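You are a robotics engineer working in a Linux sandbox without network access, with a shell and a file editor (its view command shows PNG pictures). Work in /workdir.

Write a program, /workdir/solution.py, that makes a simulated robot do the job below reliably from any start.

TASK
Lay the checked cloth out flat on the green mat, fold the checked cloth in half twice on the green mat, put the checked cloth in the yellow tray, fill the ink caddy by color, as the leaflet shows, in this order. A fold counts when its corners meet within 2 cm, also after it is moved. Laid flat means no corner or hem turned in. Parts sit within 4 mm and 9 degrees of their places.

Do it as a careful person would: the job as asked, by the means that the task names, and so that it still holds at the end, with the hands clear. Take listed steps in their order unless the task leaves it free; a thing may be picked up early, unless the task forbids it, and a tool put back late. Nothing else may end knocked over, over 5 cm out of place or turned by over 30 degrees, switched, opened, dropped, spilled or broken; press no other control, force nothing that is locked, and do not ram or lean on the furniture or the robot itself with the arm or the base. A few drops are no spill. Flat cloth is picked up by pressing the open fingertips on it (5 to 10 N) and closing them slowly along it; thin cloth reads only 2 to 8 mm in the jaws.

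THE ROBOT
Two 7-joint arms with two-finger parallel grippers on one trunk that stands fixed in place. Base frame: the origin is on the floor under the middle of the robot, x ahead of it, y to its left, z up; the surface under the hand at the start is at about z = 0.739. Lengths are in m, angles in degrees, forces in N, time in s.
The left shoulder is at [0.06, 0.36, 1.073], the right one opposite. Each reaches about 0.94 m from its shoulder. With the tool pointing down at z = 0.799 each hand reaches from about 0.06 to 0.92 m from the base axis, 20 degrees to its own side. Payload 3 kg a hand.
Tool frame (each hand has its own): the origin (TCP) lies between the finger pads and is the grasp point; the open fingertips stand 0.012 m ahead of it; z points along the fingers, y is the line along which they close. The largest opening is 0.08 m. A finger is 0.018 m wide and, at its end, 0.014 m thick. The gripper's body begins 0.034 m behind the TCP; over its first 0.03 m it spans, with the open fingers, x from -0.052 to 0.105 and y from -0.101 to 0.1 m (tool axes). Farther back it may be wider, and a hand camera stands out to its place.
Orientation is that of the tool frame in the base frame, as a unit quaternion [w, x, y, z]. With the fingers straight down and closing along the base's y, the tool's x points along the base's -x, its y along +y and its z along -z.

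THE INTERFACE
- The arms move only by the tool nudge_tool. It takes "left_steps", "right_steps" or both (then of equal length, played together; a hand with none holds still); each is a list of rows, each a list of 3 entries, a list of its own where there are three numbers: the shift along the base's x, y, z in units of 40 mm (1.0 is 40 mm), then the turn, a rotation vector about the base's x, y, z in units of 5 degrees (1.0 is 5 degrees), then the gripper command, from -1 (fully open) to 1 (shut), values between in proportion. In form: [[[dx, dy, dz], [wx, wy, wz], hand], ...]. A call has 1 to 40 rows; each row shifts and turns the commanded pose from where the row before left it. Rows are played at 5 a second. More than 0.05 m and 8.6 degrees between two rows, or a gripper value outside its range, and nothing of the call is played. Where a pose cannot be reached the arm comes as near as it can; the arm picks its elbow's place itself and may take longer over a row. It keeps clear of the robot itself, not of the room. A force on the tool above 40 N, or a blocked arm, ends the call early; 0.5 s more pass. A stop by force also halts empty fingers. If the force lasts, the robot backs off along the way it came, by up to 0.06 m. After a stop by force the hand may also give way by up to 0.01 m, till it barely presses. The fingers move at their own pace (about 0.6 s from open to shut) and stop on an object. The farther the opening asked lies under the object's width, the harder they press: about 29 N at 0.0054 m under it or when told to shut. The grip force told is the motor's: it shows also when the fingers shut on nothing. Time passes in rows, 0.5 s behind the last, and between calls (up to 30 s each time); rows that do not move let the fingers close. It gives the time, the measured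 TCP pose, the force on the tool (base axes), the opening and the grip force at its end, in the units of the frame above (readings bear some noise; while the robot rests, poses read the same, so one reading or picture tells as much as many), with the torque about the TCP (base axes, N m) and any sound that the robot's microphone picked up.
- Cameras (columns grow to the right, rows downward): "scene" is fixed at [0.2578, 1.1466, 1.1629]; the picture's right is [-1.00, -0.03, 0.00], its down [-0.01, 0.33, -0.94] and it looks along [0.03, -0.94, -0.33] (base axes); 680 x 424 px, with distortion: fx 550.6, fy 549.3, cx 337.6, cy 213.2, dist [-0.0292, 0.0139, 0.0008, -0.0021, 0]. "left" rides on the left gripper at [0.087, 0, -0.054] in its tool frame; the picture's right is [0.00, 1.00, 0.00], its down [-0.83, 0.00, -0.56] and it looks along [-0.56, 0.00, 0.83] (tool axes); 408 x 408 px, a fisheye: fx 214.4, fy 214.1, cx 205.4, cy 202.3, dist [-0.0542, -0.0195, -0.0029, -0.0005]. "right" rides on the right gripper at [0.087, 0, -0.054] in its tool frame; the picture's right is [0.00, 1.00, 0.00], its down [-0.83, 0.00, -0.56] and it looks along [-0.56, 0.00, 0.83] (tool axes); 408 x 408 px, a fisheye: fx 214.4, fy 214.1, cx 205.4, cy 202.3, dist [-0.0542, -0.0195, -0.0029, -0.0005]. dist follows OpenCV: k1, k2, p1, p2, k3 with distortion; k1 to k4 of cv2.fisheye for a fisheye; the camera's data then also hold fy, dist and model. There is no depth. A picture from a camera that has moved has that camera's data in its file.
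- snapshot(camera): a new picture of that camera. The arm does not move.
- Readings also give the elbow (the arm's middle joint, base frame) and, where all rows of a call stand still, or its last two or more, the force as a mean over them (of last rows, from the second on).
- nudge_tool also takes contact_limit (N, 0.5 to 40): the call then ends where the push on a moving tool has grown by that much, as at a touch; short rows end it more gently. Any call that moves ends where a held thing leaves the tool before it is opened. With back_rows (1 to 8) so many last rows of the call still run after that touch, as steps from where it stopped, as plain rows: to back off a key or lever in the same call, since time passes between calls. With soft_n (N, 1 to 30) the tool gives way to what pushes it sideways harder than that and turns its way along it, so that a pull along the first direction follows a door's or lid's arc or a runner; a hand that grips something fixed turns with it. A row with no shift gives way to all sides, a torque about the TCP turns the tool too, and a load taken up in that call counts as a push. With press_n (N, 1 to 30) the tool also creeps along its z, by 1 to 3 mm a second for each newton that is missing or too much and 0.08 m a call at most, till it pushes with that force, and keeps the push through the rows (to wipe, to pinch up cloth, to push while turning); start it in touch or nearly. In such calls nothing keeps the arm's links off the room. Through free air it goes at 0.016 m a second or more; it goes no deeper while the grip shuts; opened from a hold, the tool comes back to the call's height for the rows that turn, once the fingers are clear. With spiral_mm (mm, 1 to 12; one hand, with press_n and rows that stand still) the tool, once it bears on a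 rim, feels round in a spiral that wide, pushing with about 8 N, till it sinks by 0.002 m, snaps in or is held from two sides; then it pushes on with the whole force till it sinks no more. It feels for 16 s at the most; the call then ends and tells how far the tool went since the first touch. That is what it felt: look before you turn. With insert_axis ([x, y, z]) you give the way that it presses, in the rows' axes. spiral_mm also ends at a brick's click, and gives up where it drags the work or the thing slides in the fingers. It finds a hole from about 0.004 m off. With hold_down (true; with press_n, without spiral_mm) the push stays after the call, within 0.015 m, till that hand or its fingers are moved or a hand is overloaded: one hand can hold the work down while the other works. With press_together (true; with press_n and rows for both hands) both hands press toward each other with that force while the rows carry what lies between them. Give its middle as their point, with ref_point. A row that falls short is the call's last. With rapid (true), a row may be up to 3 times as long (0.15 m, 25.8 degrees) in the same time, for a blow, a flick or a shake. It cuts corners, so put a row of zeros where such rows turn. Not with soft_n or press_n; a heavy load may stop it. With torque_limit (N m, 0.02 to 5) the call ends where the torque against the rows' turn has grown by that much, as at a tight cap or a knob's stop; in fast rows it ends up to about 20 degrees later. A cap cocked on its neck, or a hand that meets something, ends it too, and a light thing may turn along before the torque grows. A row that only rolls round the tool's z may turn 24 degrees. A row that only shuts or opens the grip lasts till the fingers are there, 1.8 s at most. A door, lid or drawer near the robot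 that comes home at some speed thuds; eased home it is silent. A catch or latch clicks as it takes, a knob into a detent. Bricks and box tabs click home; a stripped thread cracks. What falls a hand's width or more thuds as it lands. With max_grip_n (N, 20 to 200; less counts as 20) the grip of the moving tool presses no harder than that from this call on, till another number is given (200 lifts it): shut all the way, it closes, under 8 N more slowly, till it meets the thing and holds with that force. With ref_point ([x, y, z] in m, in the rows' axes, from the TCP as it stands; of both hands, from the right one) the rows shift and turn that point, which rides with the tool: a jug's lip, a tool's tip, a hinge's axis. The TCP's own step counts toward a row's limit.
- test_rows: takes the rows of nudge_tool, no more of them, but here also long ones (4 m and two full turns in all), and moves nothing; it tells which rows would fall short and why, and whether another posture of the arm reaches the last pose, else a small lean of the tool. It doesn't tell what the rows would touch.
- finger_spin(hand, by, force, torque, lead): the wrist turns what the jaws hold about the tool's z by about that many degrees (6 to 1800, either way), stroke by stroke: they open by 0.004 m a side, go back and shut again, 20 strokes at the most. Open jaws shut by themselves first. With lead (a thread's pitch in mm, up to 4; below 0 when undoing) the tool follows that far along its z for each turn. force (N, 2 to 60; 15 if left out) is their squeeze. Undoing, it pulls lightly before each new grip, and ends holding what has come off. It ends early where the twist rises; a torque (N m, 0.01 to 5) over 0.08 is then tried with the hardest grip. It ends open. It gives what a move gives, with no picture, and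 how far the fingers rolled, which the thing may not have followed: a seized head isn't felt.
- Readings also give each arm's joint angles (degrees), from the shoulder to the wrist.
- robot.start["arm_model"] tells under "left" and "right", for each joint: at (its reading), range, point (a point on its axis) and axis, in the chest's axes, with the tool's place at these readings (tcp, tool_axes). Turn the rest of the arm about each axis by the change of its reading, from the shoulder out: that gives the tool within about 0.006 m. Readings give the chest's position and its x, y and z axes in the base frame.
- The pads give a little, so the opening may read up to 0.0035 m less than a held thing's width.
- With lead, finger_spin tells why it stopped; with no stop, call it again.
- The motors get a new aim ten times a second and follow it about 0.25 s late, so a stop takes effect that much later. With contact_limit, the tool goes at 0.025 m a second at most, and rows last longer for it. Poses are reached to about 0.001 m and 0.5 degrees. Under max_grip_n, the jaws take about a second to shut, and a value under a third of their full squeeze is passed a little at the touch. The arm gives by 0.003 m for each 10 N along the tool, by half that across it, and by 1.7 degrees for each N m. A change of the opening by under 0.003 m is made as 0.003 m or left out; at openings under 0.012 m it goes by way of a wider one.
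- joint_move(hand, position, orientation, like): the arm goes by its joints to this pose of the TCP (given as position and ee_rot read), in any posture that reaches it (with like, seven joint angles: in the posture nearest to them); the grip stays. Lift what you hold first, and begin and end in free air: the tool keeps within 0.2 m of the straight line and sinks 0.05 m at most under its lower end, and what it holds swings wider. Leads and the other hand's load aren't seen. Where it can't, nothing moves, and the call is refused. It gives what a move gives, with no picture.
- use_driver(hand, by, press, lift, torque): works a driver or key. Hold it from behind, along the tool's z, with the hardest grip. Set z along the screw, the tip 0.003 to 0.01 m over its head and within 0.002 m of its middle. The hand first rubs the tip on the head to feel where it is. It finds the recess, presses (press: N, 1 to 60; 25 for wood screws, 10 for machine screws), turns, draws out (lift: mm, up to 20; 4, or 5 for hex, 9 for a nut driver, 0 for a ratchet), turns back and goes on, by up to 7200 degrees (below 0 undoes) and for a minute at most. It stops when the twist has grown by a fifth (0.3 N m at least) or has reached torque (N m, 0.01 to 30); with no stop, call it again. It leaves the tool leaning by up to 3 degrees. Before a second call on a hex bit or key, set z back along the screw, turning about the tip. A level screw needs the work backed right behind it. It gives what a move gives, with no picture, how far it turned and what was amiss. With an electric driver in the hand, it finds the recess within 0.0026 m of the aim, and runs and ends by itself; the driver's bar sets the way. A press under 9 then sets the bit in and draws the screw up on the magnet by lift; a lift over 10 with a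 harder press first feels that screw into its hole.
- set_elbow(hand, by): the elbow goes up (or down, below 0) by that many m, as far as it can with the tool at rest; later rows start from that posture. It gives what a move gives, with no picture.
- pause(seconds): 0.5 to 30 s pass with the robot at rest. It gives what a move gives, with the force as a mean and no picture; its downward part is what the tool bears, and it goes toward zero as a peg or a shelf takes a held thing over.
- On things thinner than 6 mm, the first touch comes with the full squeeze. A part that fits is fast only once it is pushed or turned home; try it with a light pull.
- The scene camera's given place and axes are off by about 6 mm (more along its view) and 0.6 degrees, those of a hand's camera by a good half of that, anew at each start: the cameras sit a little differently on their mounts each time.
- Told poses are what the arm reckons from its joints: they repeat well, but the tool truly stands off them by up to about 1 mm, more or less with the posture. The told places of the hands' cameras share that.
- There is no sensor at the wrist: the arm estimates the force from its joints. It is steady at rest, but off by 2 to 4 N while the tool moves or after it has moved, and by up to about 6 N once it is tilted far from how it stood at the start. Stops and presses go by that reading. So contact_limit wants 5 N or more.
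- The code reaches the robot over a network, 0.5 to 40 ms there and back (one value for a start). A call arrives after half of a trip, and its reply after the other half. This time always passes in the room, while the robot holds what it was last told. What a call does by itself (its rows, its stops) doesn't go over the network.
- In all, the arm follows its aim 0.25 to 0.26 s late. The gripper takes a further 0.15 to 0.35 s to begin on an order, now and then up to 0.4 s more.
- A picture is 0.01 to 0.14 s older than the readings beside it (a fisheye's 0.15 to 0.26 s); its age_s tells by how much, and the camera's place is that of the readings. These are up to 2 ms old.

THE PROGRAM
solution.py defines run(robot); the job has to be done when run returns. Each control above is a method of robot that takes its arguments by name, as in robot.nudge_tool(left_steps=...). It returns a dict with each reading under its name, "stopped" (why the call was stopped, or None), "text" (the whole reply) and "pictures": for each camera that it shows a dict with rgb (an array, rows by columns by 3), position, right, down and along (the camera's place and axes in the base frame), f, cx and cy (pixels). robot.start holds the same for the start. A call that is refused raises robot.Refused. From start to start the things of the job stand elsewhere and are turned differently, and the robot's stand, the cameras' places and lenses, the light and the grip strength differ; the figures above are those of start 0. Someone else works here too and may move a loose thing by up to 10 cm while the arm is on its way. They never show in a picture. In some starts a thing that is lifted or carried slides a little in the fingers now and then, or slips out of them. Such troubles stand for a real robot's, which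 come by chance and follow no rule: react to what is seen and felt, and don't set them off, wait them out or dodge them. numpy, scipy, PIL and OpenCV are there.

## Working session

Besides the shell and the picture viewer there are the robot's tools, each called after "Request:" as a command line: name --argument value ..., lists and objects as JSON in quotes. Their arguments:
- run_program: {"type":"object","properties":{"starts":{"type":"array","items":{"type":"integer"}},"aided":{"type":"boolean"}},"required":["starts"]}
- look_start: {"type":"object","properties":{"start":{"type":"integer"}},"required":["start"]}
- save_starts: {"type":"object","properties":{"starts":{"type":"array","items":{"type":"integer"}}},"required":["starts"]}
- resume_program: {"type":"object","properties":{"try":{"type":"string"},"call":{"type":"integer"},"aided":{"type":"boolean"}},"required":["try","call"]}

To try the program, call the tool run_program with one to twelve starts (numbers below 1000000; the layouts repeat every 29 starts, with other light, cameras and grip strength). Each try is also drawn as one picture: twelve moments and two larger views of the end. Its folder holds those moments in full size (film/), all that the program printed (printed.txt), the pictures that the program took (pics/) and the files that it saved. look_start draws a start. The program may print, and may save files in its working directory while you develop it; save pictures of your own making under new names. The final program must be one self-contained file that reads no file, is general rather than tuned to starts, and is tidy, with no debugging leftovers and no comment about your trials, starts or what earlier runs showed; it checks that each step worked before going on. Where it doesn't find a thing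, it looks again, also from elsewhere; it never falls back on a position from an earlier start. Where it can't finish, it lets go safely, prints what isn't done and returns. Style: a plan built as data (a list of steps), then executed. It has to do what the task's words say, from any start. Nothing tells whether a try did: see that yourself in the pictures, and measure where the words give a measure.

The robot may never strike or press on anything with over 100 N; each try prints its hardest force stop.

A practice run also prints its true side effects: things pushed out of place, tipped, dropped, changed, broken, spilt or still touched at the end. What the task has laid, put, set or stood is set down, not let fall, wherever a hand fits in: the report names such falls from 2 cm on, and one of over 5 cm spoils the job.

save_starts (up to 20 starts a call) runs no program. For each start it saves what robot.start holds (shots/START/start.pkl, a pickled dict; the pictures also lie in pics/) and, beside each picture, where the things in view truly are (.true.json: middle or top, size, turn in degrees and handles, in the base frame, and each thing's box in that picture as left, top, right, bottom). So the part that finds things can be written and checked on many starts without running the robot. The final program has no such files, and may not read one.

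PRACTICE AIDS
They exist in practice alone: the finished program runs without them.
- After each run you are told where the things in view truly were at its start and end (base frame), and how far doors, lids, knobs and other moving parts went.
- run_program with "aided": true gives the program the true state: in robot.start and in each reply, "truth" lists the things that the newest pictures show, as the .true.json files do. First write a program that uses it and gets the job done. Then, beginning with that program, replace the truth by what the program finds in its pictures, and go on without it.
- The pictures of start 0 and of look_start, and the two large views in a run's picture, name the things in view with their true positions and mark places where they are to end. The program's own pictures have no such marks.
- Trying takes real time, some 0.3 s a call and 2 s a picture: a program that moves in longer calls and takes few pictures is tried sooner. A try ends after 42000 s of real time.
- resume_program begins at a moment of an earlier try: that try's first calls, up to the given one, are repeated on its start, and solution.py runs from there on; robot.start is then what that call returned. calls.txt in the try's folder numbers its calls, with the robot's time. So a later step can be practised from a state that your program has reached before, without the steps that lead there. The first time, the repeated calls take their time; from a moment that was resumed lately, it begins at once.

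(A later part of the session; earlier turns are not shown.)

```bash
cd /workdir && cat src/80_caddy.py
```

```text
# ---------------------------------------------------------------- filling the caddy

def hand_clearance(pose, opening, points, floor):
    """How far the fingers and the gripper's body stay from the points, and the body from the floor."""
    x, y, z = pose.r.inv().apply(points - pose.p).T
    low, high = BODY_CORNERS.min(0), BODY_CORNERS.max(0)
    thickness = np.clip(FINGER_THICKNESS + 0.33 * (FINGERTIP - z), FINGER_THICKNESS, 0.027)
    fingers = np.maximum.reduce([np.abs(x) - 0.0105, np.abs(y) - opening / 2 - thickness, z - FINGERTIP + 0.008])
    body = np.maximum.reduce([low[0] - x, x - high[0], np.abs(y) - high[1], z - high[2]])
    return min(fingers.min(), body.min(), pose.p[2] + pose.r.apply(BODY_CORNERS)[:, 2].min() - floor)


class Caddy:
    """Knows where the caddy and its parts are."""
    EXPECTED = ((0.1, -0.33), (0.02, -0.22), (0.02, -0.45), (0.1, 0.0), (-0.1, -0.33), (0.1, -0.55))
    SEARCH_ROUNDS = (((-0.07, 0.0), (-0.19, 0.075), (-0.19, -0.075)),
                     ((-0.2, -0.2), (-0.05, -0.17), (0.06, -0.08), (0.06, 0.08), (-0.05, 0.17), (-0.2, 0.2)),
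                     ((-0.2, 0.33), (-0.03, 0.31), (-0.25, 0.0), (-0.03, -0.31), (-0.2, -0.33)))

    def __init__(self, table):
        self.table, self.arms = table, table.arms
        self.parts = [Part(kind, colour) for kind in KINDS for colour in range(len(COLOURS))]
        self.seated = []
        self.hand = self.rect = self.palette = None

    @property
    def top(self):
        return self.table.z + CADDY_HEIGHT

    def loose(self):
        return [part for part in self.parts if part not in self.seated]

    def others(self, part=None):
        return [other for other in self.parts if other is not part and other.pose]

    def seat_of(self, part):
        return Pose(at(self.rect.world(part.pocket), self.top - POCKET_DEPTH + part.kind.height / 2), turn(UP, self.rect.yaw))

    def bears(self, part):
        """Whether the part may rest on the caddy, and so may sit askew."""
        return self.rect.inset(part.pose.p) > -0.008

    def floor_at(self, xy):
        if any(part.kind.half_width(self.rect.local(xy) - part.pocket) < part.kind.width / 2 for part in self.loose()):
            return self.top - POCKET_DEPTH
        if self.rect.inset(xy) > 0:
            return self.top
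        return self.table.mat_z if self.table.mat.inset(xy) > 0 else self.table.z

    def obstacles(self, part):
        """Points on the other parts, on the caddy and on a slope behind it, where the leaflet stands."""
        slope = Grid(Rect(np.array([0.2, 0.2]), np.array([0.2, 0.7]), 0.0), 0.015).xy.reshape(-1, 2)
        return np.concatenate([at(Grid(self.rect, 0.006).xy.reshape(-1, 2), self.top),
                               at(self.rect.world(slope), self.table.z + LEAFLET_SLOPE * (slope[:, 0] - 0.1)),
                               *(other.surface() for other in self.others(part))])

    def view(self):
        return View(self.arms.picture(self.hand), self.palette)

    def look_at(self, local, height=0.2):
        return View(self.table.look_at(self.hand, self.rect.world(local), height, self.table.mat.yaw), self.palette)

    def follow(self, view):
        """Corrects the caddy's place by a view; tells whether the caddy is still about where it was."""
        rect, share = view.expect(WOOD, self.others()).fit_caddy(self.rect, self.top)
        if share < 0.3:
            return False
        self.rect = rect
        for part in self.seated:
            part.pose = self.seat_of(part)
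        return True

    def find(self):
        table = self.table
        spots = ([self.rect.centre] if self.rect else []) + list(table.mat.world(self.EXPECTED))
        for spot in spots:
            hand = self.hand or table.nearer_hand(spot)
            picture = table.look_at(hand, spot, 0.22, table.mat.yaw)
            found = rough_caddy(table, picture)
            if found:
                self.hand, self.rect = hand, found[0]
                self.palette = found[1] if self.palette is None else self.palette
                if self.follow(View(picture, self.palette)):
                    return
        raise Trouble("the caddy is not to be seen")

    def fit_camera(self):
        """Turns the hand over the caddy, and corrects the camera's mount so that all its views agree."""
        arms, hand = self.arms, self.hand
        pictures, corners = [], []
        for swing, ahead, height in ((-55, 0.0, 0.1), (0, 0.09, 0.15), (0, 0.02, 0.1), (55, 0.0, 0.1), (120, 0.0, 0.11)):
            yaw = self.rect.yaw - swing * SIDE[hand]
            pose = Pose(at(self.rect.centre + ahead * heading(yaw), self.table.z + height), facing(yaw))
            view = View(self.table.look_from(hand, pose), self.palette).expect(WOOD)
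            z, rect, share = max(((z, *view.fit_caddy(self.rect, z)) for z in self.top + np.arange(-3, 4) * 0.0015),
                                 key=lambda fit: fit[2])
            if share > 0.3:
                pictures.append(view.picture)
                corners.append(view.picture.pixels(at(rect.world(self.rect.local(self.rect.corners()) * 0.6), z)))

        def misses(v):
            rect = Rect(self.rect.centre + v[:2] / 100, CADDY_SIZE * 0.6, self.rect.yaw + 3 * v[2])
            for picture in pictures:
                picture.remount(v[3:] * MOUNT_SPREAD)
            return np.r_[np.ravel([picture.pixels(at(rect.corners(), self.top)) for picture in pictures]) - np.ravel(corners), 0.8 * v]

        if len(pictures) >= 4:
            arms.mount[hand] = least_squares(misses, np.zeros(9), loss="soft_l1").x[3:] * MOUNT_SPREAD

    def candidates(self, views, colour):
        """The spots where a part of this colour may be."""
        spots = []
        for xy in np.concatenate([view.blots(colour, self.table.z + 0.025) for view in views]):
            if self.table.mat.local(xy)[0] < 0.22 and all(np.linalg.norm(xy - spot) > 0.015 for spot in spots):
                spots.append(xy)
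        return spots

    def identify(self, views, fallen, least_outline):
        """Gives each part whose place is unknown the pose that the views bear out best, if any."""
        for view in views:
            view.expect_bare(self.table, self.rect, self.others())
        offers = []
        for part in (part for part in self.parts if part.pose is None):
            turns = part.kind.standing() + (part.kind.fallen() if fallen else [])
            for xy in self.candidates(views, part.colour):
                near = sorted(views, key=lambda view: np.linalg.norm(view.picture.eye[:2] - xy))[:3]
                floors = {self.floor_at(xy + shift) for shift in 0.012 * heading(np.arange(0, 360, 90)).T}
                for floor in floors:
                    match = best_match(near, part, turns, xy, floor, 0.025 if fallen else 0.018, COARSE)
                    if match.paint > 0.1 and match.outline > 0.3:
                        offers.append((part, refined(near, part, match, floor, COARSE)))
        for part, match in sorted(offers, key=lambda offer: -offer[1].paint - offer[1].outline):
            taken = any(np.linalg.norm((other.pose.p - match.pose.p)[:2]) < 0.021 for other in self.others())
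            if part.pose is None and not taken and match.paint > 0.15 and match.outline > least_outline:
                part.pose = match.pose

    def find_parts(self):
        """Finds all parts that are not in their pockets: where they were last, then farther and farther about the caddy."""
        last_seen = []
        for part in self.loose():
            if part.pose and all(np.linalg.norm(self.rect.local(part.pose.p) - spot) > 0.07 for spot in last_seen):
                last_seen += list(self.rect.local(part.pose.p) + [[0.02, 0.045], [0.02, -0.045]])
            part.pose = None
        views = []
        for spots in filter(len, (last_seen, *self.SEARCH_ROUNDS)):
            views += [self.look_at(local) for local in spots]
            for fallen, least_outline in ((False, 0.48), (True, 0.55)):
                self.identify(views, fallen, least_outline)
                if all(part.pose for part in self.parts):
                    return
        self.seen_in_pockets([part for part in self.parts if part.pose is None])
        self.identify(views, fallen=True, least_outline=0.38)

    def confirm_loose(self, part):
        """Corrects the part's place by a close look; tells whether it is still there."""
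        views = [self.view().expect_bare(self.table, self.rect, self.others(part))]
        floor = part.pose.p[2] - part.kind.rest_height(part.pose.r)
        match = best_match(views, part, [part.pose.r], part.pose.p[:2], floor, 0.005, COARSE)
        match = refined(views, part, match, floor, FINE)
        if match.score < 0.42:
            return False
        part.pose = match.pose
        return True

    def confirm_seated(self, part, views):
        seat = self.seat_of(part)
        for view in views:
            view.expect_bare(self.table, self.rect, self.others(part))
        match = best_match(views, part, [seat.r], seat.p[:2], self.top - POCKET_DEPTH, 0.0045, FINE)
        return match.outline + 0.15 * match.paint > (0.55 if part.kind.square else 0.3)

    def note_seated(self, part):
        """Counts the part as seated; tells whether a look from where the hand is bears that out."""
        self.seated.append(part)
        part.pose = self.seat_of(part)
        view = self.view()
        return self.follow(view) and self.confirm_seated(part, [view])

    def seen_in_pockets(self, parts):
        """Finds the caddy anew, and gives those of the parts that are seen in their pockets."""
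        self.find()
        views = [self.look_at((-0.07, aside), 0.18) for aside in (0.035, -0.035) if parts]
        seen = [part for part in parts if self.confirm_seated(part, views)]
        for part in seen:
            part.pose = self.seat_of(part)
        return seen

    def is_filled(self):
        self.seated = self.seen_in_pockets(self.seated)
        return not self.loose()

    def take_stock(self):
        if not self.is_filled():
            self.find_parts()


@dataclass
class Transfer:
    """A way to move a part: the pose to take it in, and the hand's orientation as it is put down."""
    part: Part
    pick: Pose
    r: Rotation
    strain: float
    spot: np.ndarray = None


class Filler:
    """The step of the job that puts the parts into the caddy."""
    LEANS = (0, 7, -7, 14, -14, 21, -22, -30, -40, -50)
    HOVER = 0.1

    def __init__(self, table):
        self.table, self.arms, self.caddy = table, table.arms, Caddy(table)
        self.transfer = None

    @property
    def hand(self):
        return self.caddy.hand

    def over(self, pose):
        return pose.raised(max(self.table.z + self.HOVER - pose.p[2], 0.055))

    def grip_width(self, part):
        return part.kind.width if part.kind.square else part.kind.width_at(part.kind.grip)

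    def open_width(self, part):
        return self.grip_width(part) + (0.008 if self.caddy.bears(part) else 0.014)

    def strain(self, pose, opening, obstacles):
        """How awkward a pose is for the hand; infinite where it cannot be had."""
        clearance = hand_clearance(pose, opening, obstacles, self.table.z)
        if clearance < 0.0015 or self.arms.reserve(self.hand, pose, self.over(pose)) < 0.008:
            return np.inf
        return (max(1 - clearance / 0.012, 0) * 2 + np.hypot(*pose.r.apply(UP)[:2]) * 3
                + (wrap(pose.yaw - self.caddy.rect.yaw) / 150) ** 2)

    def picks(self, part):
        """The poses that the part can be taken in, each with its strain."""
        kind, obstacles = part.kind, self.caddy.obstacles(part)
        floor = part.pose.p[2] - kind.rest_height(part.pose.r)
        if kind.square:
            yaws = [angle_of(axis) + flip for axis in part.pose.r.as_matrix().T[:2] if abs(axis[2]) < 0.2 for flip in (90, 270)]
        else:
            yaws = self.caddy.rect.yaw + np.arange(0, 360, 15) if part.upright else angle_of(part.axis) + np.array([0, 180])
        poses = []
        for r in (facing(yaw, lean) for yaw, lean in product(yaws, self.LEANS)):
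            if kind.square and part.upright:
                poses.append(on_tips(part.pose.p, part.pose.p[2] + kind.grip - FINGERTIP, r))
            else:
                spot = part.pose.p + part.axis * (0.0 if kind.square else kind.grip)
                poses.append(Pose(at(spot, max(spot[2], on_tips(spot, floor + 0.002, r).p[2])), r))
        for higher in (0.0, 0.004, 0.008):
            options = [(pose.raised(higher), self.strain(pose.raised(higher), self.open_width(part), obstacles))
                       for pose in poses]
            if any(strain < np.inf for _, strain in options) or kind.square:
                break
        return [(pose, strain) for pose, strain in options if strain < np.inf]

    def holding_pose(self, part, pick, r, xy, floor):
        """The hand's pose, turned to r, when the part taken at pick rests on the floor at xy."""
        swing = r * pick.r.inv()
        return Pose(at(xy, floor + part.kind.rest_height(swing * part.pose.r)) + swing.apply(pick.p - part.pose.p), r)

    def into_pocket(self, part):
        """The easiest transfer of the part straight into its pocket, or None."""
        caddy, obstacles, options = self.caddy, self.caddy.obstacles(part), []
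        for pick, strain in self.picks(part) if part.upright else ():
            for swing in (0, 90, -90, 180) if part.kind.square else (0, 20, -20, 45, -45):
                r = turn(UP, caddy.rect.yaw + swing - pick.yaw) * pick.r
                place = self.holding_pose(part, pick, r, caddy.rect.world(part.pocket), caddy.top - POCKET_DEPTH)
                options.append(Transfer(part, pick, r, strain + self.strain(place, self.grip_width(part) + 0.006, obstacles)))
        return min((option for option in options if option.strain < np.inf), key=lambda option: option.strain, default=None)

    def free_spot(self, part):
        """A spot of the mat with room about it, near the part and at an easy distance for the arm."""
        mat = self.table.mat
        spots = Grid(Rect(mat.centre, mat.size - [0.17, 0.1], mat.yaw), 0.02).xy.reshape(-1, 2)
        room = np.minimum(cKDTree(self.caddy.obstacles(part)[:, :2]).query(spots)[0], 0.14)
        return spots[np.argmin(np.abs(np.linalg.norm(spots - self.arms.shoulder[self.hand][:2], axis=1) - 0.52)
                               + 0.3 * np.linalg.norm(spots - part.pose.p[:2], axis=1) - 3 * room)]

    def onto_mat(self, part):
        """The easiest transfer of the part to the mat, or None. A fallen part is raised there, or laid ready for that."""
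        obstacles, spot, options = self.caddy.obstacles(part), self.free_spot(part), []
        bearing = self.arms.bearing(self.hand, spot)
        picks = sorted(self.picks(part), key=lambda option: option[1])
        for pick, strain in picks[:1] if part.upright else picks:
            for swing, lean in product((0, 60, -60, 120, 180), [None] if part.upright else range(-56, 31, 4)):
                yaw = bearing - swing * SIDE[self.hand]
                r = turn(UP, yaw - pick.yaw) * pick.r if lean is None else facing(yaw, lean)
                axis = (r * pick.r.inv()).apply(part.axis)
                tilt = np.degrees(np.arccos(np.clip(axis[2], -1, 1)))
                amiss = tilt if tilt < max(part.tilt - 65, 20) else 200 + abs(tilt - 90) + 60 * axis[:2] @ heading(bearing)
                place = self.holding_pose(part, pick, r, spot, self.table.mat_z)
                options.append(Transfer(part, pick, r, strain + amiss / 2 + self.strain(place, 0.05, obstacles), spot))
        return min((option for option in options if option.strain < np.inf), key=lambda option: option.strain, default=None)

    def next_transfer(self):
        """The next move: fallen parts are stood up, then the kinds go in in the leaflet's order, past what is in the way."""
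        caddy, loose = self.caddy, self.caddy.loose()
        due = [part for part in loose if part.pose and part.kind is loose[0].kind]
        if not due:
            raise Trouble(f"the {loose[0].name} is not to be seen")
        on_caddy = [part for part in loose if part.pose and caddy.bears(part)]
        fallen = on_caddy + [part for part in loose if part.pose and not part.upright]
        wanted = (on_caddy or due)[0]
        distance = {part: np.linalg.norm(part.pose.p - wanted.pose.p) for part in caddy.others(wanted) if on_caddy or part in loose}
        in_the_way = sorted((part for part in distance if distance[part] < 0.13), key=distance.get)
        ways = [(self.onto_mat, fallen)] + ([] if on_caddy else [(self.into_pocket, due), (self.onto_mat, due)])
        for way, parts in ways + [(self.onto_mat, [part]) for part in in_the_way]:
            options = [option for option in map(way, parts) if option]
            if options:
                return min(options, key=lambda option: option.strain)
        raise Trouble(f"the fingers find no way to the {wanted.name}")

    def holds(self, part):
        return abs(self.arms.opening(self.hand) - self.grip_width(part)) < 0.0065

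    def check_hold(self, part):
        if not self.holds(part):
            raise Trouble(f"the {part.name} is not in the fingers as it should be")

    def take(self, transfer):
        """Takes the part after a close look, and makes the transfer's pick the pose that it was taken in."""
        arms, hand, part = self.arms, self.hand, transfer.part
        self.table.make_room(hand, part.pose.p)
        self.table.travel({hand: self.over(transfer.pick)}, self.open_width(part), self.HOVER)
        seen = part.pose
        if not self.caddy.confirm_loose(part):
            raise Trouble(f"the {part.name} is no longer where it was")
        swing = turn(UP, (part.pose.r * seen.r.inv()).as_rotvec(degrees=True)[2])
        pick = transfer.pick.turned(swing, seen.p).shifted(at(part.pose.p - seen.p, 0))
        arms.move({hand: self.over(pick).raised(-0.01)}, 0.05, within=0.0015)
        if arms.touch_down(hand, pick, 7.0, 0.025):
            raise Trouble(f"the fingers met something beside the {part.name}")
        arms.set_opening([hand], 0.0)
        transfer.pick = arms.pose(hand)
        closing = transfer.pick.r.apply([0, 1, 0])
        part.pose = part.pose.shifted(closing * (closing @ (transfer.pick.p - part.pose.p)))
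        self.check_hold(part)

    def carry(self, transfer, goal):
        """Takes the held part to the hand's goal, just high enough over what stands on the way, even if it has slid down."""
        arms, hand, part = self.arms, self.hand, transfer.part
        start, obstacles = arms.pose(hand), self.caddy.obstacles(part)
        beside = cKDTree(np.linspace(start.p[:2], goal.p[:2], 40)).query(obstacles[:, :2])[0]
        hanging = transfer.pick.p[2] - part.pose.p[2] + (part.kind.height / 2 if part.upright else part.kind.radius)
        z = max(obstacles[beside < 0.032, 2].max(initial=self.table.mat_z) + hanging + 0.015,
                obstacles[beside < 0.05, 2].max(initial=self.table.mat_z) + FINGERTIP + 0.012, goal.p[2])
        self.table.make_room(hand, goal.p)
        arms.lift([hand], max(z - start.p[2], 0.0))
        self.table.travel({hand: goal}, clearance=z - self.table.z + (0.0 if self.holds(part) else 0.02), speed=0.15)

    def let_go(self, wider):
        arms, hand = self.arms, self.hand
        arms.set_opening([hand], arms.opening(hand) + wider)
        arms.move({hand: self.over(arms.pose(hand))}, 0.1)

    def set_down(self, transfer):
        """Sets the held part on the mat, where it settles on its foot if it is upright enough."""
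        spot = self.free_spot(transfer.part) if transfer.spot is None else transfer.spot
        place = self.holding_pose(transfer.part, transfer.pick, transfer.r, spot, self.table.mat_z)
        self.carry(transfer, place.raised(0.035))
        if self.arms.opening(self.hand) > 0.002:
            self.arms.touch_down(self.hand, place.raised(-0.003), 5.0)
            transfer.part.pose = transfer.part.pose.shifted(at(spot - transfer.part.pose.p[:2], 0))
        self.let_go(0.02)

    def insert(self, transfer):
        """Lowers the held part into its pocket, feeling for it if need be; tells whether it went in."""
        arms, hand, caddy, part = self.arms, self.hand, self.caddy, transfer.part
        yaw = caddy.rect.yaw

        def place():
            r = turn(UP, caddy.rect.yaw - yaw) * transfer.r
            return self.holding_pose(part, transfer.pick, r, caddy.rect.world(part.pocket), caddy.top - POCKET_DEPTH)

        def sunk():
            return arms.pose(hand).p[2] < place().p[2] + 0.0025

        self.carry(transfer, place().raised(POCKET_DEPTH + 0.035))
        if not caddy.follow(caddy.view()):
            caddy.find()
            self.carry(transfer, place().raised(POCKET_DEPTH + 0.035))
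        self.check_hold(part)
        arms.move({hand: place().raised(POCKET_DEPTH + 0.018)}, 0.05, within=0.001)
        arms.touch_down(hand, place().raised(-0.001), 6.0)
        if not sunk():
            self.check_hold(part)
            arms.play({hand: [(arms.pose(hand), 0.0)] * 3}, press_n=8, spiral_mm=6, insert_axis=[0, 0, -1])
        self.check_hold(part)
        return sunk()

    def move(self, transfer):
        """Does a transfer; tells whether the part went into its pocket."""
        self.transfer = transfer
        self.caddy.seated = [part for part in self.caddy.seated if part is not transfer.part]
        self.take(transfer)
        if transfer.spot is not None or not self.insert(transfer):
            self.set_down(transfer)
            return False
        self.let_go(0.007)
        return True

    def release(self):
        """Sets down on the mat the part that the fingers still hold, if any, and opens them."""
        if self.hand is None or self.arms.asked_opening[self.hand]:
            return
        lifted = self.arms.pose(self.hand).gap(self.transfer.pick)[0] > 0.005
        if lifted and self.arms.opening(self.hand) > 0.002:
            self.set_down(self.transfer)
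        else:
            self.let_go(0.02)

    def fill(self):
        caddy = self.caddy
        self.release()
        if caddy.rect is None:
            caddy.find()
            caddy.fit_camera()
        caddy.take_stock()
        for _ in range(2 * len(caddy.parts)):
            if not caddy.loose():
                return
            transfer = self.next_transfer()
            if not (self.move(transfer) and caddy.note_seated(transfer.part)):
                caddy.take_stock()
```

```bash
cd /workdir && cat src/00_head.py src/10_geometry.py src/30_arms.py src/90_plan.py
```

```text
"""Lay out, fold twice and stow the checked cloth, then fill the ink caddy by colour.

Lengths are in metres and angles in degrees, in the robot's base frame.
"""
from collections.abc import Callable
from contextlib import suppress
from dataclasses import dataclass
from functools import cache
from itertools import product

import cv2
import numpy as np
from scipy import ndimage
from scipy.optimize import least_squares, minimize
from scipy.spatial import cKDTree
from scipy.spatial.transform import Rotation

HANDS = ("left", "right")
OTHER = {"left": "right", "right": "left"}
SIDE = {"left": 1.0, "right": -1.0}
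UP = np.array([0.0, 0.0, 1.0])
ROUGH_TABLE_Z = 0.739
FULL_OPENING = 0.08
FINGERTIP = 0.013
FINGER_WIDTH = 0.018
FINGER_THICKNESS = 0.014
CAMERA = np.array([0.087, 0.0, -0.054])
BODY_CORNERS = np.array(list(product((-0.052, 0.105), (-0.101, 0.101), (-0.034, -0.1))))


class Trouble(Exception):
    """Something did not go as it should."""


# ---------------------------------------------------------------- geometry

def unit(v):
    v = np.asarray(v, float)
    return v / max(np.linalg.norm(v), 1e-12)


def heading(angle):
    return np.array([np.cos(np.radians(angle)), np.sin(np.radians(angle))])


def angle_of(v):
    return float(np.degrees(np.arctan2(v[1], v[0])))


def wrap(angle, period=360.0):
    return (angle + period / 2) % period - period / 2


def left_of(v):
    return np.array([-v[1], v[0]])


def at(xy, z):
    """Points of the plan view, lifted to the height z."""
    xy = np.asarray(xy, float)[..., :2]
    return np.concatenate([xy, np.broadcast_to(np.asarray(z, float)[..., None], xy[..., :1].shape)], -1)


def turn(axis, angle):
    return Rotation.from_rotvec(unit(axis) * np.radians(angle))


def facing(yaw, lean=0.0):
    """Fingers down with the camera behind them, seen along yaw; lean swings the fingertips ahead."""
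    return turn(UP, yaw) * turn([0, 1, 0], 180.0 - lean)


@dataclass
class Pose:
    p: np.ndarray
    r: Rotation

    def shifted(self, shift):
        return Pose(self.p + shift, self.r)

    def raised(self, height):
        return self.shifted(UP * height)

    def turned(self, swing, pivot):
        return Pose(pivot + swing.apply(self.p - pivot), swing * self.r)

    def towards(self, other, share):
        swing = (other.r * self.r.inv()).as_rotvec()
        return Pose(self.p + (other.p - self.p) * share, Rotation.from_rotvec(swing * share) * self.r)

    def gap(self, other):
        """Distance and angle to another pose."""
        return np.linalg.norm(other.p - self.p), np.degrees((other.r * self.r.inv()).magnitude())

    @property
    def yaw(self):
        return wrap(angle_of(self.r.apply([0, 1, 0])) - 90.0)

    @property
    def tip(self):
        return self.p + self.r.apply(UP) * FINGERTIP


def on_tips(xy, z, r):
    """The pose that has the fingertips over xy and their lowest edge at the height z."""
    edge = FINGER_WIDTH / 2 * abs(r.apply([1, 0, 0])[2])
    return Pose(at(xy, z + edge) - r.apply(UP) * FINGERTIP, r)


@dataclass
class Rect:
    """A rectangle in the plan view; size[0] lies along yaw."""
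    centre: np.ndarray
    size: np.ndarray
    yaw: float

    @property
    def axes(self):
        return np.array([heading(self.yaw), heading(self.yaw + 90)])

    def world(self, local):
        return self.centre + np.asarray(local, float) @ self.axes

    def local(self, xy):
        return (np.asarray(xy, float)[..., :2] - self.centre) @ self.axes.T

    def shifted(self, local):
        return Rect(self.world(local), self.size, self.yaw)

    def corners(self):
        return self.world(np.array([[1, 1], [-1, 1], [-1, -1], [1, -1]]) * self.size / 2)

    def inset(self, xy):
        """How far points lie inside the rectangle; below 0 for those outside."""
        return (self.size / 2 - np.abs(self.local(xy))).min(-1)

    def seen_along(self, yaw):
        """The same rectangle, described by the side that runs most nearly along yaw."""
        quarters = round(wrap(yaw - self.yaw) / 90)
        return Rect(self.centre, self.size[::-1] if quarters % 2 else self.size, wrap(self.yaw + 90 * quarters))

    @staticmethod
    def around(points):
        centre, size, yaw = cv2.minAreaRect(np.asarray(points, np.float32) * 1000)
        return Rect(np.array(centre) / 1000, np.array(size) / 1000, yaw)

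    @staticmethod
    def along(outline):
        """The rectangle whose sides follow an outline best."""
        box = Rect.around(outline)

        def varied(v):
            return Rect(box.centre + v[:2] / 1000, box.size + v[2:4] / 1000, box.yaw + v[4])

        return varied(least_squares(lambda v: varied(v).inset(outline) * 1000, np.zeros(5), loss="soft_l1").x)


class Grid:
    """A raster over a rectangle of the plan view."""

    def __init__(self, rect, cell):
        self.rect, self.cell = rect, cell
        self.shape = tuple(np.round(rect.size / cell).astype(int))
        self.xy = self.world(np.stack(np.indices(self.shape), -1))

    def world(self, index):
        return self.rect.world((np.asarray(index) - (np.array(self.shape) - 1) / 2) * self.cell)

    def index(self, xy):
        return self.rect.local(xy) / self.cell + (np.array(self.shape) - 1) / 2

    def read(self, raster, xy):
        """The raster's values at points; 0 outside it."""
        index = self.index(xy)
        values = ndimage.map_coordinates(raster.astype(np.float32), index.reshape(-1, 2).T, order=1)
        return values.reshape(index.shape[:-1])

    def disc(self, radius):
        across = 2 * max(1, round(radius / self.cell)) + 1
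        return cv2.getStructuringElement(cv2.MORPH_ELLIPSE, (across, across))

    def grown(self, mask, radius):
        """The mask widened by radius, or narrowed where that is below 0."""
        operation = cv2.dilate if radius > 0 else cv2.erode
        return operation(mask.astype(np.uint8), self.disc(abs(radius)), borderValue=0) > 0

    def closed(self, mask, radius):
        return self.grown(self.grown(mask, radius), -radius)

    def opened(self, mask, radius):
        return self.grown(self.grown(mask, -radius), radius)

    def area(self, mask):
        return mask.sum() * self.cell ** 2

    def patches(self, mask, least_area):
        """The connected parts of a mask, the largest first."""
        labels, _ = ndimage.label(mask)
        sizes = np.bincount(labels.ravel())[1:] * self.cell ** 2
        return [labels == k + 1 for k in np.argsort(-sizes) if sizes[k] >= least_area]

    def outline(self, mask):
        contours, _ = cv2.findContours(mask.astype(np.uint8), cv2.RETR_EXTERNAL, cv2.CHAIN_APPROX_NONE)
        return self.world(max(contours, key=len)[:, 0, ::-1])


# ---------------------------------------------------------------- arms

class Arms:
    """Moves the two hands by absolute poses and openings, and takes their cameras' pictures."""
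    ROW_TIME = 0.2
    WRIST_BACK, WRIST_ASIDE = 0.207, 0.088
    STRETCH_RANGE = (0.235, 0.712)

    def __init__(self, robot):
        self.robot = robot
        self.state = robot.start
        chest = np.array(robot.start["chest position"])
        self.shoulder = {h: chest + [0.06, 0.36 * SIDE[h], 0.0] for h in HANDS}
        self.asked_opening = {h: FULL_OPENING for h in HANDS}
        self.mount = {h: np.zeros(6) for h in HANDS}

    def pose(self, hand):
        w, x, y, z = self.state[hand + "_ee_rot"]
        return Pose(np.array(self.state[hand + "_position"]), Rotation.from_quat([x, y, z, w]))

    def opening(self, hand):
        return self.state[hand + "_opening"]

    def picture(self, hand):
        data = self.robot.snapshot(camera=hand)["pictures"][hand]
        return Picture(data, self.pose(hand), self.opening(hand), self.mount[hand])

    def bearing(self, hand, xy):
        return angle_of(np.asarray(xy)[:2] - self.shoulder[hand][:2])

    def twist(self, hand, pose):
        """How far the wrist is rolled from the middle of its range."""
        return wrap(pose.yaw - self.bearing(hand, pose.p) + 45 * SIDE[hand])

    def reserve(self, hand, *poses):
        """How much reach is left at the worst of the poses; below 0 where one is out of reach."""
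        least = np.inf
        for pose in poses:
            x, y, z = pose.r.inv().apply(self.shoulder[hand] - pose.p)
            stretch = np.hypot(np.hypot(x, y) - self.WRIST_ASIDE, z + self.WRIST_BACK)
            least = min(least, stretch - self.STRETCH_RANGE[0], self.STRETCH_RANGE[1] - stretch,
                        (152 - abs(self.twist(hand, pose))) * 0.004)
        return least

    def within_reach(self, hand, pose, reserve=0.02):
        """The pose, shifted along the line from the shoulder as little as it takes to reach it."""
        outward = at(heading(self.bearing(hand, pose.p)), 0)
        options = (pose.shifted(outward * shift) for shift in sorted(np.arange(-100, 60) * 0.005, key=abs))
        return next((option for option in options if self.reserve(hand, option) >= reserve), pose)

    @staticmethod
    def row(last, pose, opening):
        return [((pose.p - last.p) / 0.04).tolist(), ((pose.r * last.r.inv()).as_rotvec(degrees=True) / 5).tolist(),
                float(np.clip(1 - 2 * opening / FULL_OPENING, -1, 1))]

    def can_reach(self, hand, poses):
        """Whether the robot says that the hand gets through all the poses."""
        rows = [self.row(last, pose, self.asked_opening[hand]) for last, pose in zip([self.pose(hand)] + poses, poses)]
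        return "fall short" not in self.robot.test_rows(**{hand + "_steps": rows})["text"]

    def play(self, tracks, **options):
        """Plays a list of (pose, opening) for each hand, a row for each entry. Tells why it stopped, if it did."""
        rows = {}
        for hand, track in tracks.items():
            before = [self.pose(hand)] + [pose for pose, _ in track]
            rows[hand] = [self.row(last, *entry) for last, entry in zip(before, track)]
            self.asked_opening[hand] = track[-1][1]
        for first in range(0, max(map(len, rows.values())), 40):
            steps = {hand + "_steps": rows[hand][first:first + 40] for hand in rows}
            self.state = self.robot.nudge_tool(**steps, **options)
            if self.state["stopped"]:
                break
        return self.state["stopped"]

    def between(self, hand, start, goal, share):
        """A pose on the way to the goal, with the wrist rolling the way round that its range allows."""
        roll = (self.twist(hand, goal) - self.twist(hand, start)
                + wrap(self.bearing(hand, goal.p) - self.bearing(hand, start.p)))
        if abs(wrap(goal.yaw - start.yaw)) < 20:
            roll = wrap(goal.yaw - start.yaw)
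        pose = start.towards(Pose(goal.p, turn(UP, -roll) * goal.r), share)
        return Pose(pose.p, turn(UP, roll * share) * pose.r)

    def glide(self, goals, speed=0.2, opening=None, **options):
        """One straight move of each given hand, easing off at the end. Tells why it stopped, if it did."""
        starts = {hand: self.pose(hand) for hand in goals}
        rows = 1.0
        for hand, goal in goals.items():
            distance, angle = starts[hand].gap(self.between(hand, starts[hand], goal, 0.1))
            rows = max(rows, 10 * distance / (speed * self.ROW_TIME), 10 * angle / 7.5)
        pace = np.ones(int(np.ceil(rows)))
        if speed > 0.06 and rows > 1:
            pace = np.r_[0.5, pace[1:], 0.45, 0.15]
        shares = np.cumsum(pace) / pace.sum()
        return self.play({hand: [(self.between(hand, starts[hand], goal, share),
                                  self.asked_opening[hand] if opening is None else opening) for share in shares]
                          for hand, goal in goals.items()}, **options)

    def move(self, goals, speed=0.2, opening=None, within=0.004):
        """Brings each given hand to its goal, or raises Trouble."""
        for _ in range(3):
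            stopped = self.glide(goals, speed, opening)
            gaps = np.array([self.pose(hand).gap(goal) for hand, goal in goals.items()]).max(0)
            if gaps[0] <= within and gaps[1] <= 0.5 + 400 * within:
                return
            if stopped and "force" in stopped:
                raise Trouble("a hand met something on its way")
        if gaps[0] > within + 0.006 or gaps[1] > 5:
            raise Trouble("a hand cannot reach its goal")

    def lift(self, hands, height, speed=0.15):
        self.move({hand: self.pose(hand).raised(height) for hand in hands}, speed, within=0.01)

    def set_opening(self, hands, opening, **options):
        return self.play({hand: [(self.pose(hand), opening)] for hand in hands}, **options)

    def swing_elbow_out(self, hand):
        """Close to the shoulder, the arm presses steadily only with its elbow low."""
        above = self.state[hand + "_elbow"][2] - self.shoulder[hand][2]
        if np.linalg.norm((self.pose(hand).p - self.shoulder[hand])[:2]) < 0.42 and above > 0.18:
            self.state = self.robot.set_elbow(hand=hand, by=0.16 - above)

    def is_wound_up(self, hand, way):
        """Whether a joint would come near the end of its range on the way."""
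        start, angles = self.pose(hand), self.state[hand + "_joint angles"]
        if abs(angles[0] + wrap(self.bearing(hand, way[-1].p) - self.bearing(hand, start.p))) > 160:
            return True
        return angles[5] < 5 and not self.can_reach(hand, [
            self.between(hand, last, pose, share) for last, pose in zip([start] + way, way) for share in (0.33, 0.67, 1.0)])

    def unwind(self, hand, pose):
        """Brings the hand to the pose by the arm's joints, with the elbow up over the shoulder."""
        self.state = self.robot.joint_move(hand=hand, position=pose.p.tolist(), like=[0, 0, 0, 130, 0, 55, 0],
                                           orientation=np.roll(pose.r.as_quat(), 1).tolist())

    def touch_down(self, hand, goal, force=5.0, speed=0.015):
        """Goes slowly towards the goal until the hand meets something; tells whether it did."""
        return bool(self.glide({hand: goal}, speed, contact_limit=force))




# ---------------------------------------------------------------- the plan

@dataclass
class Step:
    """A step of the job: what it is to bring about, how it is done and checked, and how the hands let go if it fails."""
    goal: str
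    act: Callable
    holds: Callable
    attempts: int
    let_go: Callable = lambda: None
    spoils_last: bool = False


def make_plan(robot):
    table = Table(Arms(robot))
    cloth, filler = Cloth(table), Filler(table)
    release = cloth.fingers.release
    return [
        Step("find the mat and the table's edge", table.survey, lambda: table.edge is not None, 3),
        Step("lay the cloth out flat on the mat", cloth.lay_flat, cloth.is_flat, 12, release),
        Step("fold the cloth in half", cloth.fold_once, cloth.is_halved, 5, release, spoils_last=True),
        Step("fold the cloth in half again", cloth.fold_again, cloth.is_quartered, 4, release, spoils_last=True),
        Step("put the cloth in the tray", cloth.stow, cloth.is_stowed, 3, release, spoils_last=True),
        Step("fill the ink caddy by colour", filler.fill, filler.caddy.is_filled, 10, filler.release),
        Step("take the hands clear", table.withdraw, table.hands_clear, 2),
    ]


def execute(plan, troubles):
    """Does the steps in order; after a failure it goes on from the last result that still holds. Gives the steps left."""
    def attempt(action):
        try:
            return action()
        except troubles as trouble:
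            print(f"Trouble: {trouble}")

    done = 0
    while done < len(plan) and plan[done].attempts:
        step = plan[done]
        step.attempts -= 1
        attempt(step.act)
        attempt(step.let_go)
        if attempt(step.holds):
            print(f"Done: {step.goal}")
            done += 1
        else:
            while plan[done].spoils_last and not attempt(plan[done - 1].holds):
                done -= 1
    return plan[done:]


def run(robot):
    *job, retreat = make_plan(robot)
    troubles = (Trouble, robot.Refused)
    for step in execute(job, troubles) + execute([retreat], troubles):
        print(f"Not done: {step.goal}")
```

```bash
cd /workdir && cat src/40_table.py && sed -n 1,110p src/70_parts.py
```

```text
# ---------------------------------------------------------------- colours

def greenness(rgb):
    red, green, blue = np.moveaxis(rgb, -1, 0)
    return np.where(green > 0.95 * blue, (green - red) / (green + red + 12), 0.0)


def redness(rgb):
    red, green, blue = np.moveaxis(rgb, -1, 0)
    return (red - green - np.maximum(green - blue, 0)) / (red + green + 12)


def yellowness(rgb):
    red, green, blue = np.moveaxis(rgb, -1, 0)
    return (np.minimum(red, green) - blue - 0.5 * np.abs(red - green)) / (green + blue + 12)


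def blueness(rgb):
    red, green, blue = np.moveaxis(rgb, -1, 0)
    return np.where(blue > green, (blue - red) / (blue + red + 12), 0.0)


def without_cast(rgb, bare_table):
    """The colours rescaled so that the bare table, which covers much of the given mask, is grey."""
    samples = rgb[bare_table]
    if len(samples) < 30:
        return rgb
    paleness = samples.min(1)
    pale = samples[paleness >= np.percentile(paleness, 60)]
    unclipped = pale[pale.max(1) < 250]
    white = np.median(unclipped if len(unclipped) > 0.2 * len(pale) else pale, 0) + 1
    return rgb * (white.mean() / white)


# ---------------------------------------------------------------- table and mat

MAT_SIZE = np.array([0.37, 0.41])
MAT_THICKNESS = 0.002
LEAFLET_SLOPE = 1.7


def rough_mat(pictures):
    """The mat's place from its green, or None where too little of it shows."""
    grid = Grid(Rect(np.array([0.62, 0.0]), np.array([1.0, 2.0]), 0.0), 0.005)
    green, other = np.zeros(grid.shape, bool), np.zeros(grid.shape, bool)
    for picture in pictures:
        rgb, seen = picture.colours(at(grid.xy, ROUGH_TABLE_Z))
        green |= seen & (greenness(rgb) > 0.15)
        other |= seen & ~grid.closed(redness(rgb) > 0.2, 0.02)
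    patches = grid.patches(grid.opened(green, 0.01), 0.4 * MAT_SIZE.prod())
    if not patches:
        return None
    votes = cv2.GaussianBlur(np.where(patches[0], 1.0, -1.0 * other), (0, 0), 1.0)
    spots = Grid(Rect(np.zeros(2), MAT_SIZE, 0.0), 0.005).xy
    box = Rect.around(grid.xy[patches[0]]).seen_along(0)

    def placed(v):
        return Rect(box.centre + v[:2] / 100, MAT_SIZE, box.yaw + v[2])

    return placed(minimize(lambda v: -grid.read(votes, placed(v).world(spots)).mean(), np.zeros(3),
                           method="Nelder-Mead", options={"initial_simplex": np.vstack([np.zeros(3), np.eye(3)])}).x)


def mat_edge_pixels(picture):
    """Where the mat's green meets the bare table, to a fraction of a pixel."""
    rgb = cv2.GaussianBlur(picture.rgb, (0, 0), 0.8)
    green = ndimage.binary_opening(greenness(rgb) > 0.13, iterations=2)
    spoilt = ndimage.binary_dilation((redness(rgb) > 0.2) | (picture.clear == 0), iterations=7)
    rim = np.argwhere(green & ~ndimage.binary_erosion(green) & ~spoilt)
    outward = -np.stack(np.gradient(ndimage.gaussian_filter(green * 1.0, 2.5)), -1)[tuple(rim.T)]
    outward /= np.maximum(np.linalg.norm(outward, axis=1, keepdims=True), 1e-9)
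    steps = np.linspace(-3.5, 4.5, 17)
    profile = ndimage.map_coordinates(rgb[..., 0], (rim + steps[:, None, None] * outward).T, order=1)
    dark, light = profile[:, :1], profile[:, -1:]
    rise = np.clip((profile - dark) / np.maximum(light - dark, 1), 0, 1)
    edge = rim + outward * (steps[-1] + 0.25 - 0.5 * rise.sum(1, keepdims=True))
    return edge[light[:, 0] > 1.8 * dark[:, 0], ::-1]


class Table:
    """Knows where the mat lies and how high, and brings the hands and their cameras about over it."""

    def __init__(self, arms):
        self.arms = arms
        self.mat = self.edge = None
        self.mat_z = ROUGH_TABLE_Z + MAT_THICKNESS

    @property
    def z(self):
        return self.mat_z - MAT_THICKNESS

    def shortfall(self, hand, spots, r):
        """How much reach the hand lacks to work at all the spots with this orientation."""
        poses = [on_tips(xy, self.mat_z + height, r) for xy in spots for height in (0.0, 0.1)]
        return max(0.018 - self.arms.reserve(hand, *poses), 0.0)

    def leaning(self, hand, spots, yaw, lean=0.0):
        """The orientation along yaw, as near to the given lean as lets the hand work at all the spots."""
        leans = sorted(range(-40, 23, 2), key=lambda other: abs(other - lean))
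        return min((facing(yaw, other) for other in leans), key=lambda r: self.shortfall(hand, spots, r))

    def stance(self, spots, yaws, hands=HANDS):
        """The hand that suits work at the spots best, and its orientation at each: along one of the yaws or against it."""
        def strain(option):
            hand, rs = option
            twist = max(abs(self.arms.twist(hand, on_tips(xy, self.z, r))) for xy, r in zip(spots, rs))
            distance = np.linalg.norm(np.mean(spots, 0) - self.arms.shoulder[hand][:2])
            return (max(200 * self.shortfall(hand, [xy], r) + 8 * (1 + r.apply(UP)[2]) for xy, r in zip(spots, rs))
                    + (twist / 150) ** 2 + abs(distance - 0.5))

        return min(((hand, [self.leaning(hand, [xy], yaw + flip) for xy in spots])
                    for hand, yaw, flip in product(hands, yaws, (0, 180))), key=strain)

    def rest_pose(self, hand, clear_of):
        """A place for an idle hand, up and well to its own side of the given point."""
        aside = np.clip(SIDE[hand] * clear_of[1] + 0.42, 0.30, 0.85)
        xy = np.array([0.38, SIDE[hand] * aside])
        return Pose(at(xy, self.z + 0.27), facing(self.arms.bearing(hand, xy)))

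    def make_room(self, hand, xy):
        """Takes the other hand out of the way of work at xy, unless it holds something."""
        other = OTHER[hand]
        now, rest = self.arms.pose(other), self.rest_pose(other, xy)
        if self.arms.asked_opening[other] and SIDE[other] * (rest.p[1] - now.p[1]) > 0.07:
            self.travel({other: rest})

    def withdraw(self):
        self.travel({hand: self.rest_pose(hand, self.mat.centre) for hand in HANDS}, FULL_OPENING, clearance=0.15)

    def hands_clear(self):
        return all(self.arms.pose(hand).p[2] > self.z + 0.15 for hand in HANDS)

    def travel(self, goals, opening=None, clearance=0.11, speed=0.24):
        """Takes hands to their goals, keeping that high over the table on the way."""
        def lifted(pose):
            return pose.raised(max(0.0, self.z + clearance - pose.p[2]))

        arms = self.arms
        if any(arms.pose(hand).p[2] < self.z + clearance - 0.01 for hand in goals):
            arms.move({hand: lifted(arms.pose(hand)) for hand in goals}, speed, within=0.01)
        for hand, goal in goals.items():
            if arms.asked_opening[hand] and arms.is_wound_up(hand, self.way_to(hand, lifted(goal))):
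                self.unwind(hand)
            for pose in self.way_to(hand, lifted(goal))[:-1]:
                arms.move({hand: pose}, speed, within=0.02)
        arms.move({hand: lifted(pose) for hand, pose in goals.items()}, speed, opening, within=0.008)
        if any(pose.p[2] < self.z + clearance for pose in goals.values()):
            arms.move(goals, min(speed, 0.15))

    def unwind(self, hand):
        ahead = Pose(at(self.arms.shoulder[hand][:2] + [0.44, 0.0], self.z + 0.3), facing(0))
        self.make_room(hand, ahead.p)
        self.arms.glide({hand: Pose(ahead.p, self.arms.pose(hand).r)})
        self.arms.unwind(hand, ahead)

    def way_to(self, hand, goal):
        """The poses that lead to the goal. Where the straight way leaves the arm's reach, the hand turns at an easy distance."""
        arms, start = self.arms, self.arms.pose(hand)
        if arms.reserve(hand, *(arms.between(hand, start, goal, share) for share in np.linspace(0.1, 0.9, 9))) >= 0:
            return [goal]
        easy = arms.shoulder[hand][:2] + 0.55 * heading(arms.bearing(hand, (start.p + goal.p) / 2))
        return [Pose(at(easy, max(start.p[2], goal.p[2])), r) for r in (start.r, goal.r)] + [goal]

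    def short_of_leaflet(self, pose):
        """The pose, drawn back as far as it takes to keep the gripper off the leaflet, which leans behind the mat."""
        corners = pose.p + pose.r.apply(BODY_CORNERS)
        x, y = self.mat.local(corners).T
        excess = (x - MAT_SIZE[0] / 2 - (corners[:, 2] - self.z) / LEAFLET_SLOPE).max() + 0.02
        return pose.shifted(at(self.mat.axes[0], 0) * -excess) if excess > 0 and y.min() < 0.19 else pose

    def look_from(self, hand, pose):
        pose = self.arms.within_reach(hand, self.short_of_leaflet(pose))
        self.make_room(hand, pose.p)
        self.travel({hand: pose}, FULL_OPENING if self.arms.asked_opening[hand] else 0.0)
        return self.arms.picture(hand)

    def look_at(self, hand, xy, height, yaw=None, lean=-12.0):
        """A picture of the spot xy from about that height."""
        yaw = self.arms.bearing(hand, xy) if yaw is None else yaw
        eye = at(xy - heading(yaw) * 0.05 * height, self.z + height)
        poses = [Pose(eye - r.apply(CAMERA), r) for r in (facing(yaw, lean + more) for more in (0, 7, 14))]
        return self.look_from(hand, max(poses, key=lambda pose: min(self.arms.reserve(hand, pose), 0.02)))

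    def nearer_hand(self, xy):
        return min(HANDS, key=lambda hand: abs(np.linalg.norm(xy - self.arms.shoulder[hand][:2]) - 0.45))

    def find_mat(self):
        arms = self.arms
        pictures = [arms.picture(hand) for hand in HANDS]
        for aside in (0.22, 0.6, None):
            self.mat = rough_mat(pictures)
            if self.mat is not None:
                return
            if aside is not None:
                self.travel({h: Pose(np.array([0.45, aside * SIDE[h], 1.15]), facing(0)) for h in HANDS})
                pictures += [arms.picture(hand) for hand in HANDS]
        raise Trouble("the green mat is not to be seen")

    def survey(self):
        """Finds the mat, feels its height, and learns from its edges how the cameras sit on the hands."""
        self.find_mat()
        feeler = self.nearer_hand(self.mat.centre)
        views = {}
        for hand in (OTHER[feeler], feeler):
            bearing = self.arms.bearing(hand, self.mat.centre)
            views[hand] = [self.look_at(hand, self.mat.centre, height, bearing + swing * SIDE[hand], lean)
                           for height, swing, lean in ((0.24, 50, -20), (0.32, 0, -10), (0.18, -30, 5),
                                                       (0.22, -100, -15))]
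        self.fit_cameras(views, height_felt=False)
        self.feel_mat(feeler, views[feeler])
        self.fit_cameras(views, height_felt=True)
        self.find_edge()

    def find_edge(self):
        """Finds how far before the mat's middle the table ends."""
        spot = self.mat.world([-MAT_SIZE[0] / 2, 0.0])
        band = Grid(Rect(spot - self.mat.axes[0] * 0.045, np.array([0.08, 0.36]), self.mat.yaw), 0.001)
        rgb, seen = plan_view([self.look_at(self.nearer_hand(spot), spot, 0.22, self.mat.yaw)], band, self.z)
        rise = np.percentile(np.gradient(rgb.min(-1), axis=0) * seen, 65, axis=1)
        self.edge = self.mat.local(band.xy[ndimage.gaussian_filter1d(rise, 1.0).argmax(), 0])[0]

    def feel_mat(self, hand, pictures):
        grid = Grid(self.mat, 0.005)
        rgb, _ = plan_view(pictures, grid, self.mat_z)
        room = ndimage.distance_transform_edt(np.pad(grid.closed(greenness(rgb) > 0.12, 0.005), 1))[1:-1, 1:-1]
        spot = grid.world(np.unravel_index(room.argmax(), room.shape))
        pose = Pose(at(spot, self.mat_z + FINGERTIP), facing(self.arms.pose(hand).yaw))
        self.travel({hand: pose.raised(0.018)}, opening=0.02)
        if not self.arms.touch_down(hand, pose.raised(-0.02)):
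            raise Trouble("the mat is not where it was seen")
        self.mat_z = self.arms.pose(hand).p[2] - FINGERTIP
        self.arms.lift([hand], 0.1)

    def fit_cameras(self, views, height_felt):
        edges = {hand: [mat_edge_pixels(picture) for picture in views[hand]] for hand in HANDS}

        def unpack(v):
            mat = Rect(self.mat.centre + v[:2] * 0.01, MAT_SIZE + v[4] * 0.001, self.mat.yaw + v[2])
            z = self.mat_z + (0.0 if height_felt else v[3] * 0.01)
            return mat, z, dict(zip(HANDS, v[5:].reshape(2, 6) * MOUNT_SPREAD))

        def misses(v):
            mat, z, mounts = unpack(v)
            out = []
            for hand in HANDS:
                for picture, pixels in zip(views[hand], edges[hand]):
                    picture.remount(mounts[hand])
                    points = picture.on_level(pixels, z)
                    pixel_size = ((points - picture.eye) ** 2).sum(1) / (picture.eye[2] - z) / picture.focal[0]
                    out.append(mat.inset(points) / pixel_size)
            return np.concatenate(out)

        v = np.zeros(17)
        for gate, scale in ((15.0, 2.0), (2.0, 0.4)):
            near = np.abs(misses(v)) < gate
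            if near.sum() < 600:
                raise Trouble("the mat's edges are not to be made out")
            v = least_squares(lambda v: np.r_[misses(v)[near], 0.3 * v], v, loss="soft_l1", f_scale=scale).x
        self.mat, self.mat_z, self.arms.mount = unpack(v)




# ---------------------------------------------------------------- seeing the caddy and its parts

COLOURS = ("pink", "yellow", "blue")
WHITE, WOOD, GREEN, DARK, OWN, AIR = range(3, 9)
USUAL_PAINTS = np.array([[200, 125, 150], [180, 150, 30], [40, 60, 130], [160, 160, 160], [135, 100, 68],
                         [55, 110, 75]], np.float32)
CADDY_SIZE = np.array([0.158, 0.17])
CADDY_HEIGHT = 0.022
POCKET_DEPTH = 0.009
COLUMNS = (0.054, 0.0, -0.054)
BAR_ROWS = (0.0305, -0.0225)
BAR_SIZE = np.array([0.008, 0.032])
FINE, COARSE = 0.0005, 0.0012


class Kind:
    """A part's shape about its middle. The profile runs from the foot up: height, half width, paint up to there."""

    def __init__(self, name, row, grip, profile, square=False):
        self.name, self.row, self.square = name, row, square
        levels, self.halves, paints = np.array(profile).T
        self.height, self.width = levels[-1], 2 * self.halves.max()
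        self.levels, self.grip, self.paints = levels - self.height / 2, grip - self.height / 2, paints.astype(int)
        around = heading(np.arange(0, 360, 22.5)).T
        around /= self.half_width(around)[:, None]
        self.surface = np.concatenate([at(around * self.width_at(level) / 2, level)
                                       for level in np.linspace(self.levels[0], self.levels[-1], 8)])
        self.radius = np.linalg.norm(self.surface, axis=1).max()

    def width_at(self, level):
        return 2 * np.interp(level, self.levels, self.halves, 0, 0)

    def half_width(self, local):
        x, y = local[..., 0], local[..., 1]
        return np.maximum(np.abs(x), np.abs(y)) if self.square else np.hypot(x, y)

    def contains(self, local):
        return self.half_width(local) < self.width_at(local[..., 2]) / 2

    def paint_at(self, local):
        paints = self.paints[np.clip(np.searchsorted(self.levels, local[..., 2]), 0, len(self.levels) - 1)]
        if self.square:
            paints[(local[..., 2] > 0) & (np.abs(np.hypot(local[..., 0], local[..., 1]) - 0.0068) < 0.002)] = WHITE
        return np.where(self.contains(local), paints, AIR)

    def rest_height(self, r):
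        return -r.apply(self.surface)[:, 2].min()

    def standing(self):
        return [turn(UP, yaw) for yaw in range(0, 90 if self.square else 1, 15)]

    def fallen(self):
        tilts = {90: 360, 180: 90} if self.square else {62: 360, 92: 360}
        return [turn(UP, yaw) * turn([0, 1, 0], tilt) for tilt, period in tilts.items() for yaw in range(0, period, 20)]


REFILL = Kind("refill", row=0.054, grip=0.029, profile=[
    (0, 0.011, OWN), (0.011, 0.011, OWN), (0.026, 0.011, WHITE), (0.0335, 0.011, OWN), (0.039, 0.007, OWN),
    (0.0495, 0.007, WHITE), (0.060, 0.0025, WHITE)])
DAUBER = Kind("dauber", row=0.004, grip=0.038, profile=[
    (0, 0.014, OWN), (0.0065, 0.014, OWN), (0.0115, 0.014, WOOD), (0.019, 0.0085, WOOD), (0.0335, 0.011, OWN),
    (0.045, 0.011, OWN), (0.052, 0.006, OWN)])
CUBE = Kind("cube", row=-0.051, grip=0.0245, square=True, profile=[
    (0, 0.016, DARK), (0.007, 0.0165, DARK), (0.018, 0.0165, OWN), (0.021, 0.015, OWN)])
KINDS = (REFILL, DAUBER, CUBE)


@dataclass(eq=False)
class Part:
    """The pose is that of the part's middle; None while its place is unknown."""
    kind: Kind
    colour: int
    pose: Pose = None

    @property
    def name(self):
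        return f"{COLOURS[self.colour]} {self.kind.name}"

    @property
    def pocket(self):
        return np.array([self.kind.row, COLUMNS[self.colour]])

    @property
    def axis(self):
        return self.pose.r.apply(UP)

    @property
    def tilt(self):
        return np.degrees(np.arccos(np.clip(self.axis[2], -1, 1)))

    @property
    def upright(self):
        return self.tilt < 8

    def surface(self):
        return self.pose.p + self.pose.r.apply(self.kind.surface)


def chroma(rgb):
    """A colour's hue as a direction and its strength as a length."""
    red, green, blue = np.moveaxis(rgb, -1, 0)
    return np.stack([1.5 * (red - green), blue - green], -1) / (rgb.max(-1, keepdims=True) + 8)


def edge_field(image, faint):
    """Each pixel's edge as a vector at twice its angle, which comes near length 1 well above the faint slope."""
    down, right = np.gradient(image.astype(np.float32), axis=(0, 1))
    doubled = np.stack([(down ** 2 - right ** 2).sum(-1), 2 * (down * right).sum(-1)], -1)
```

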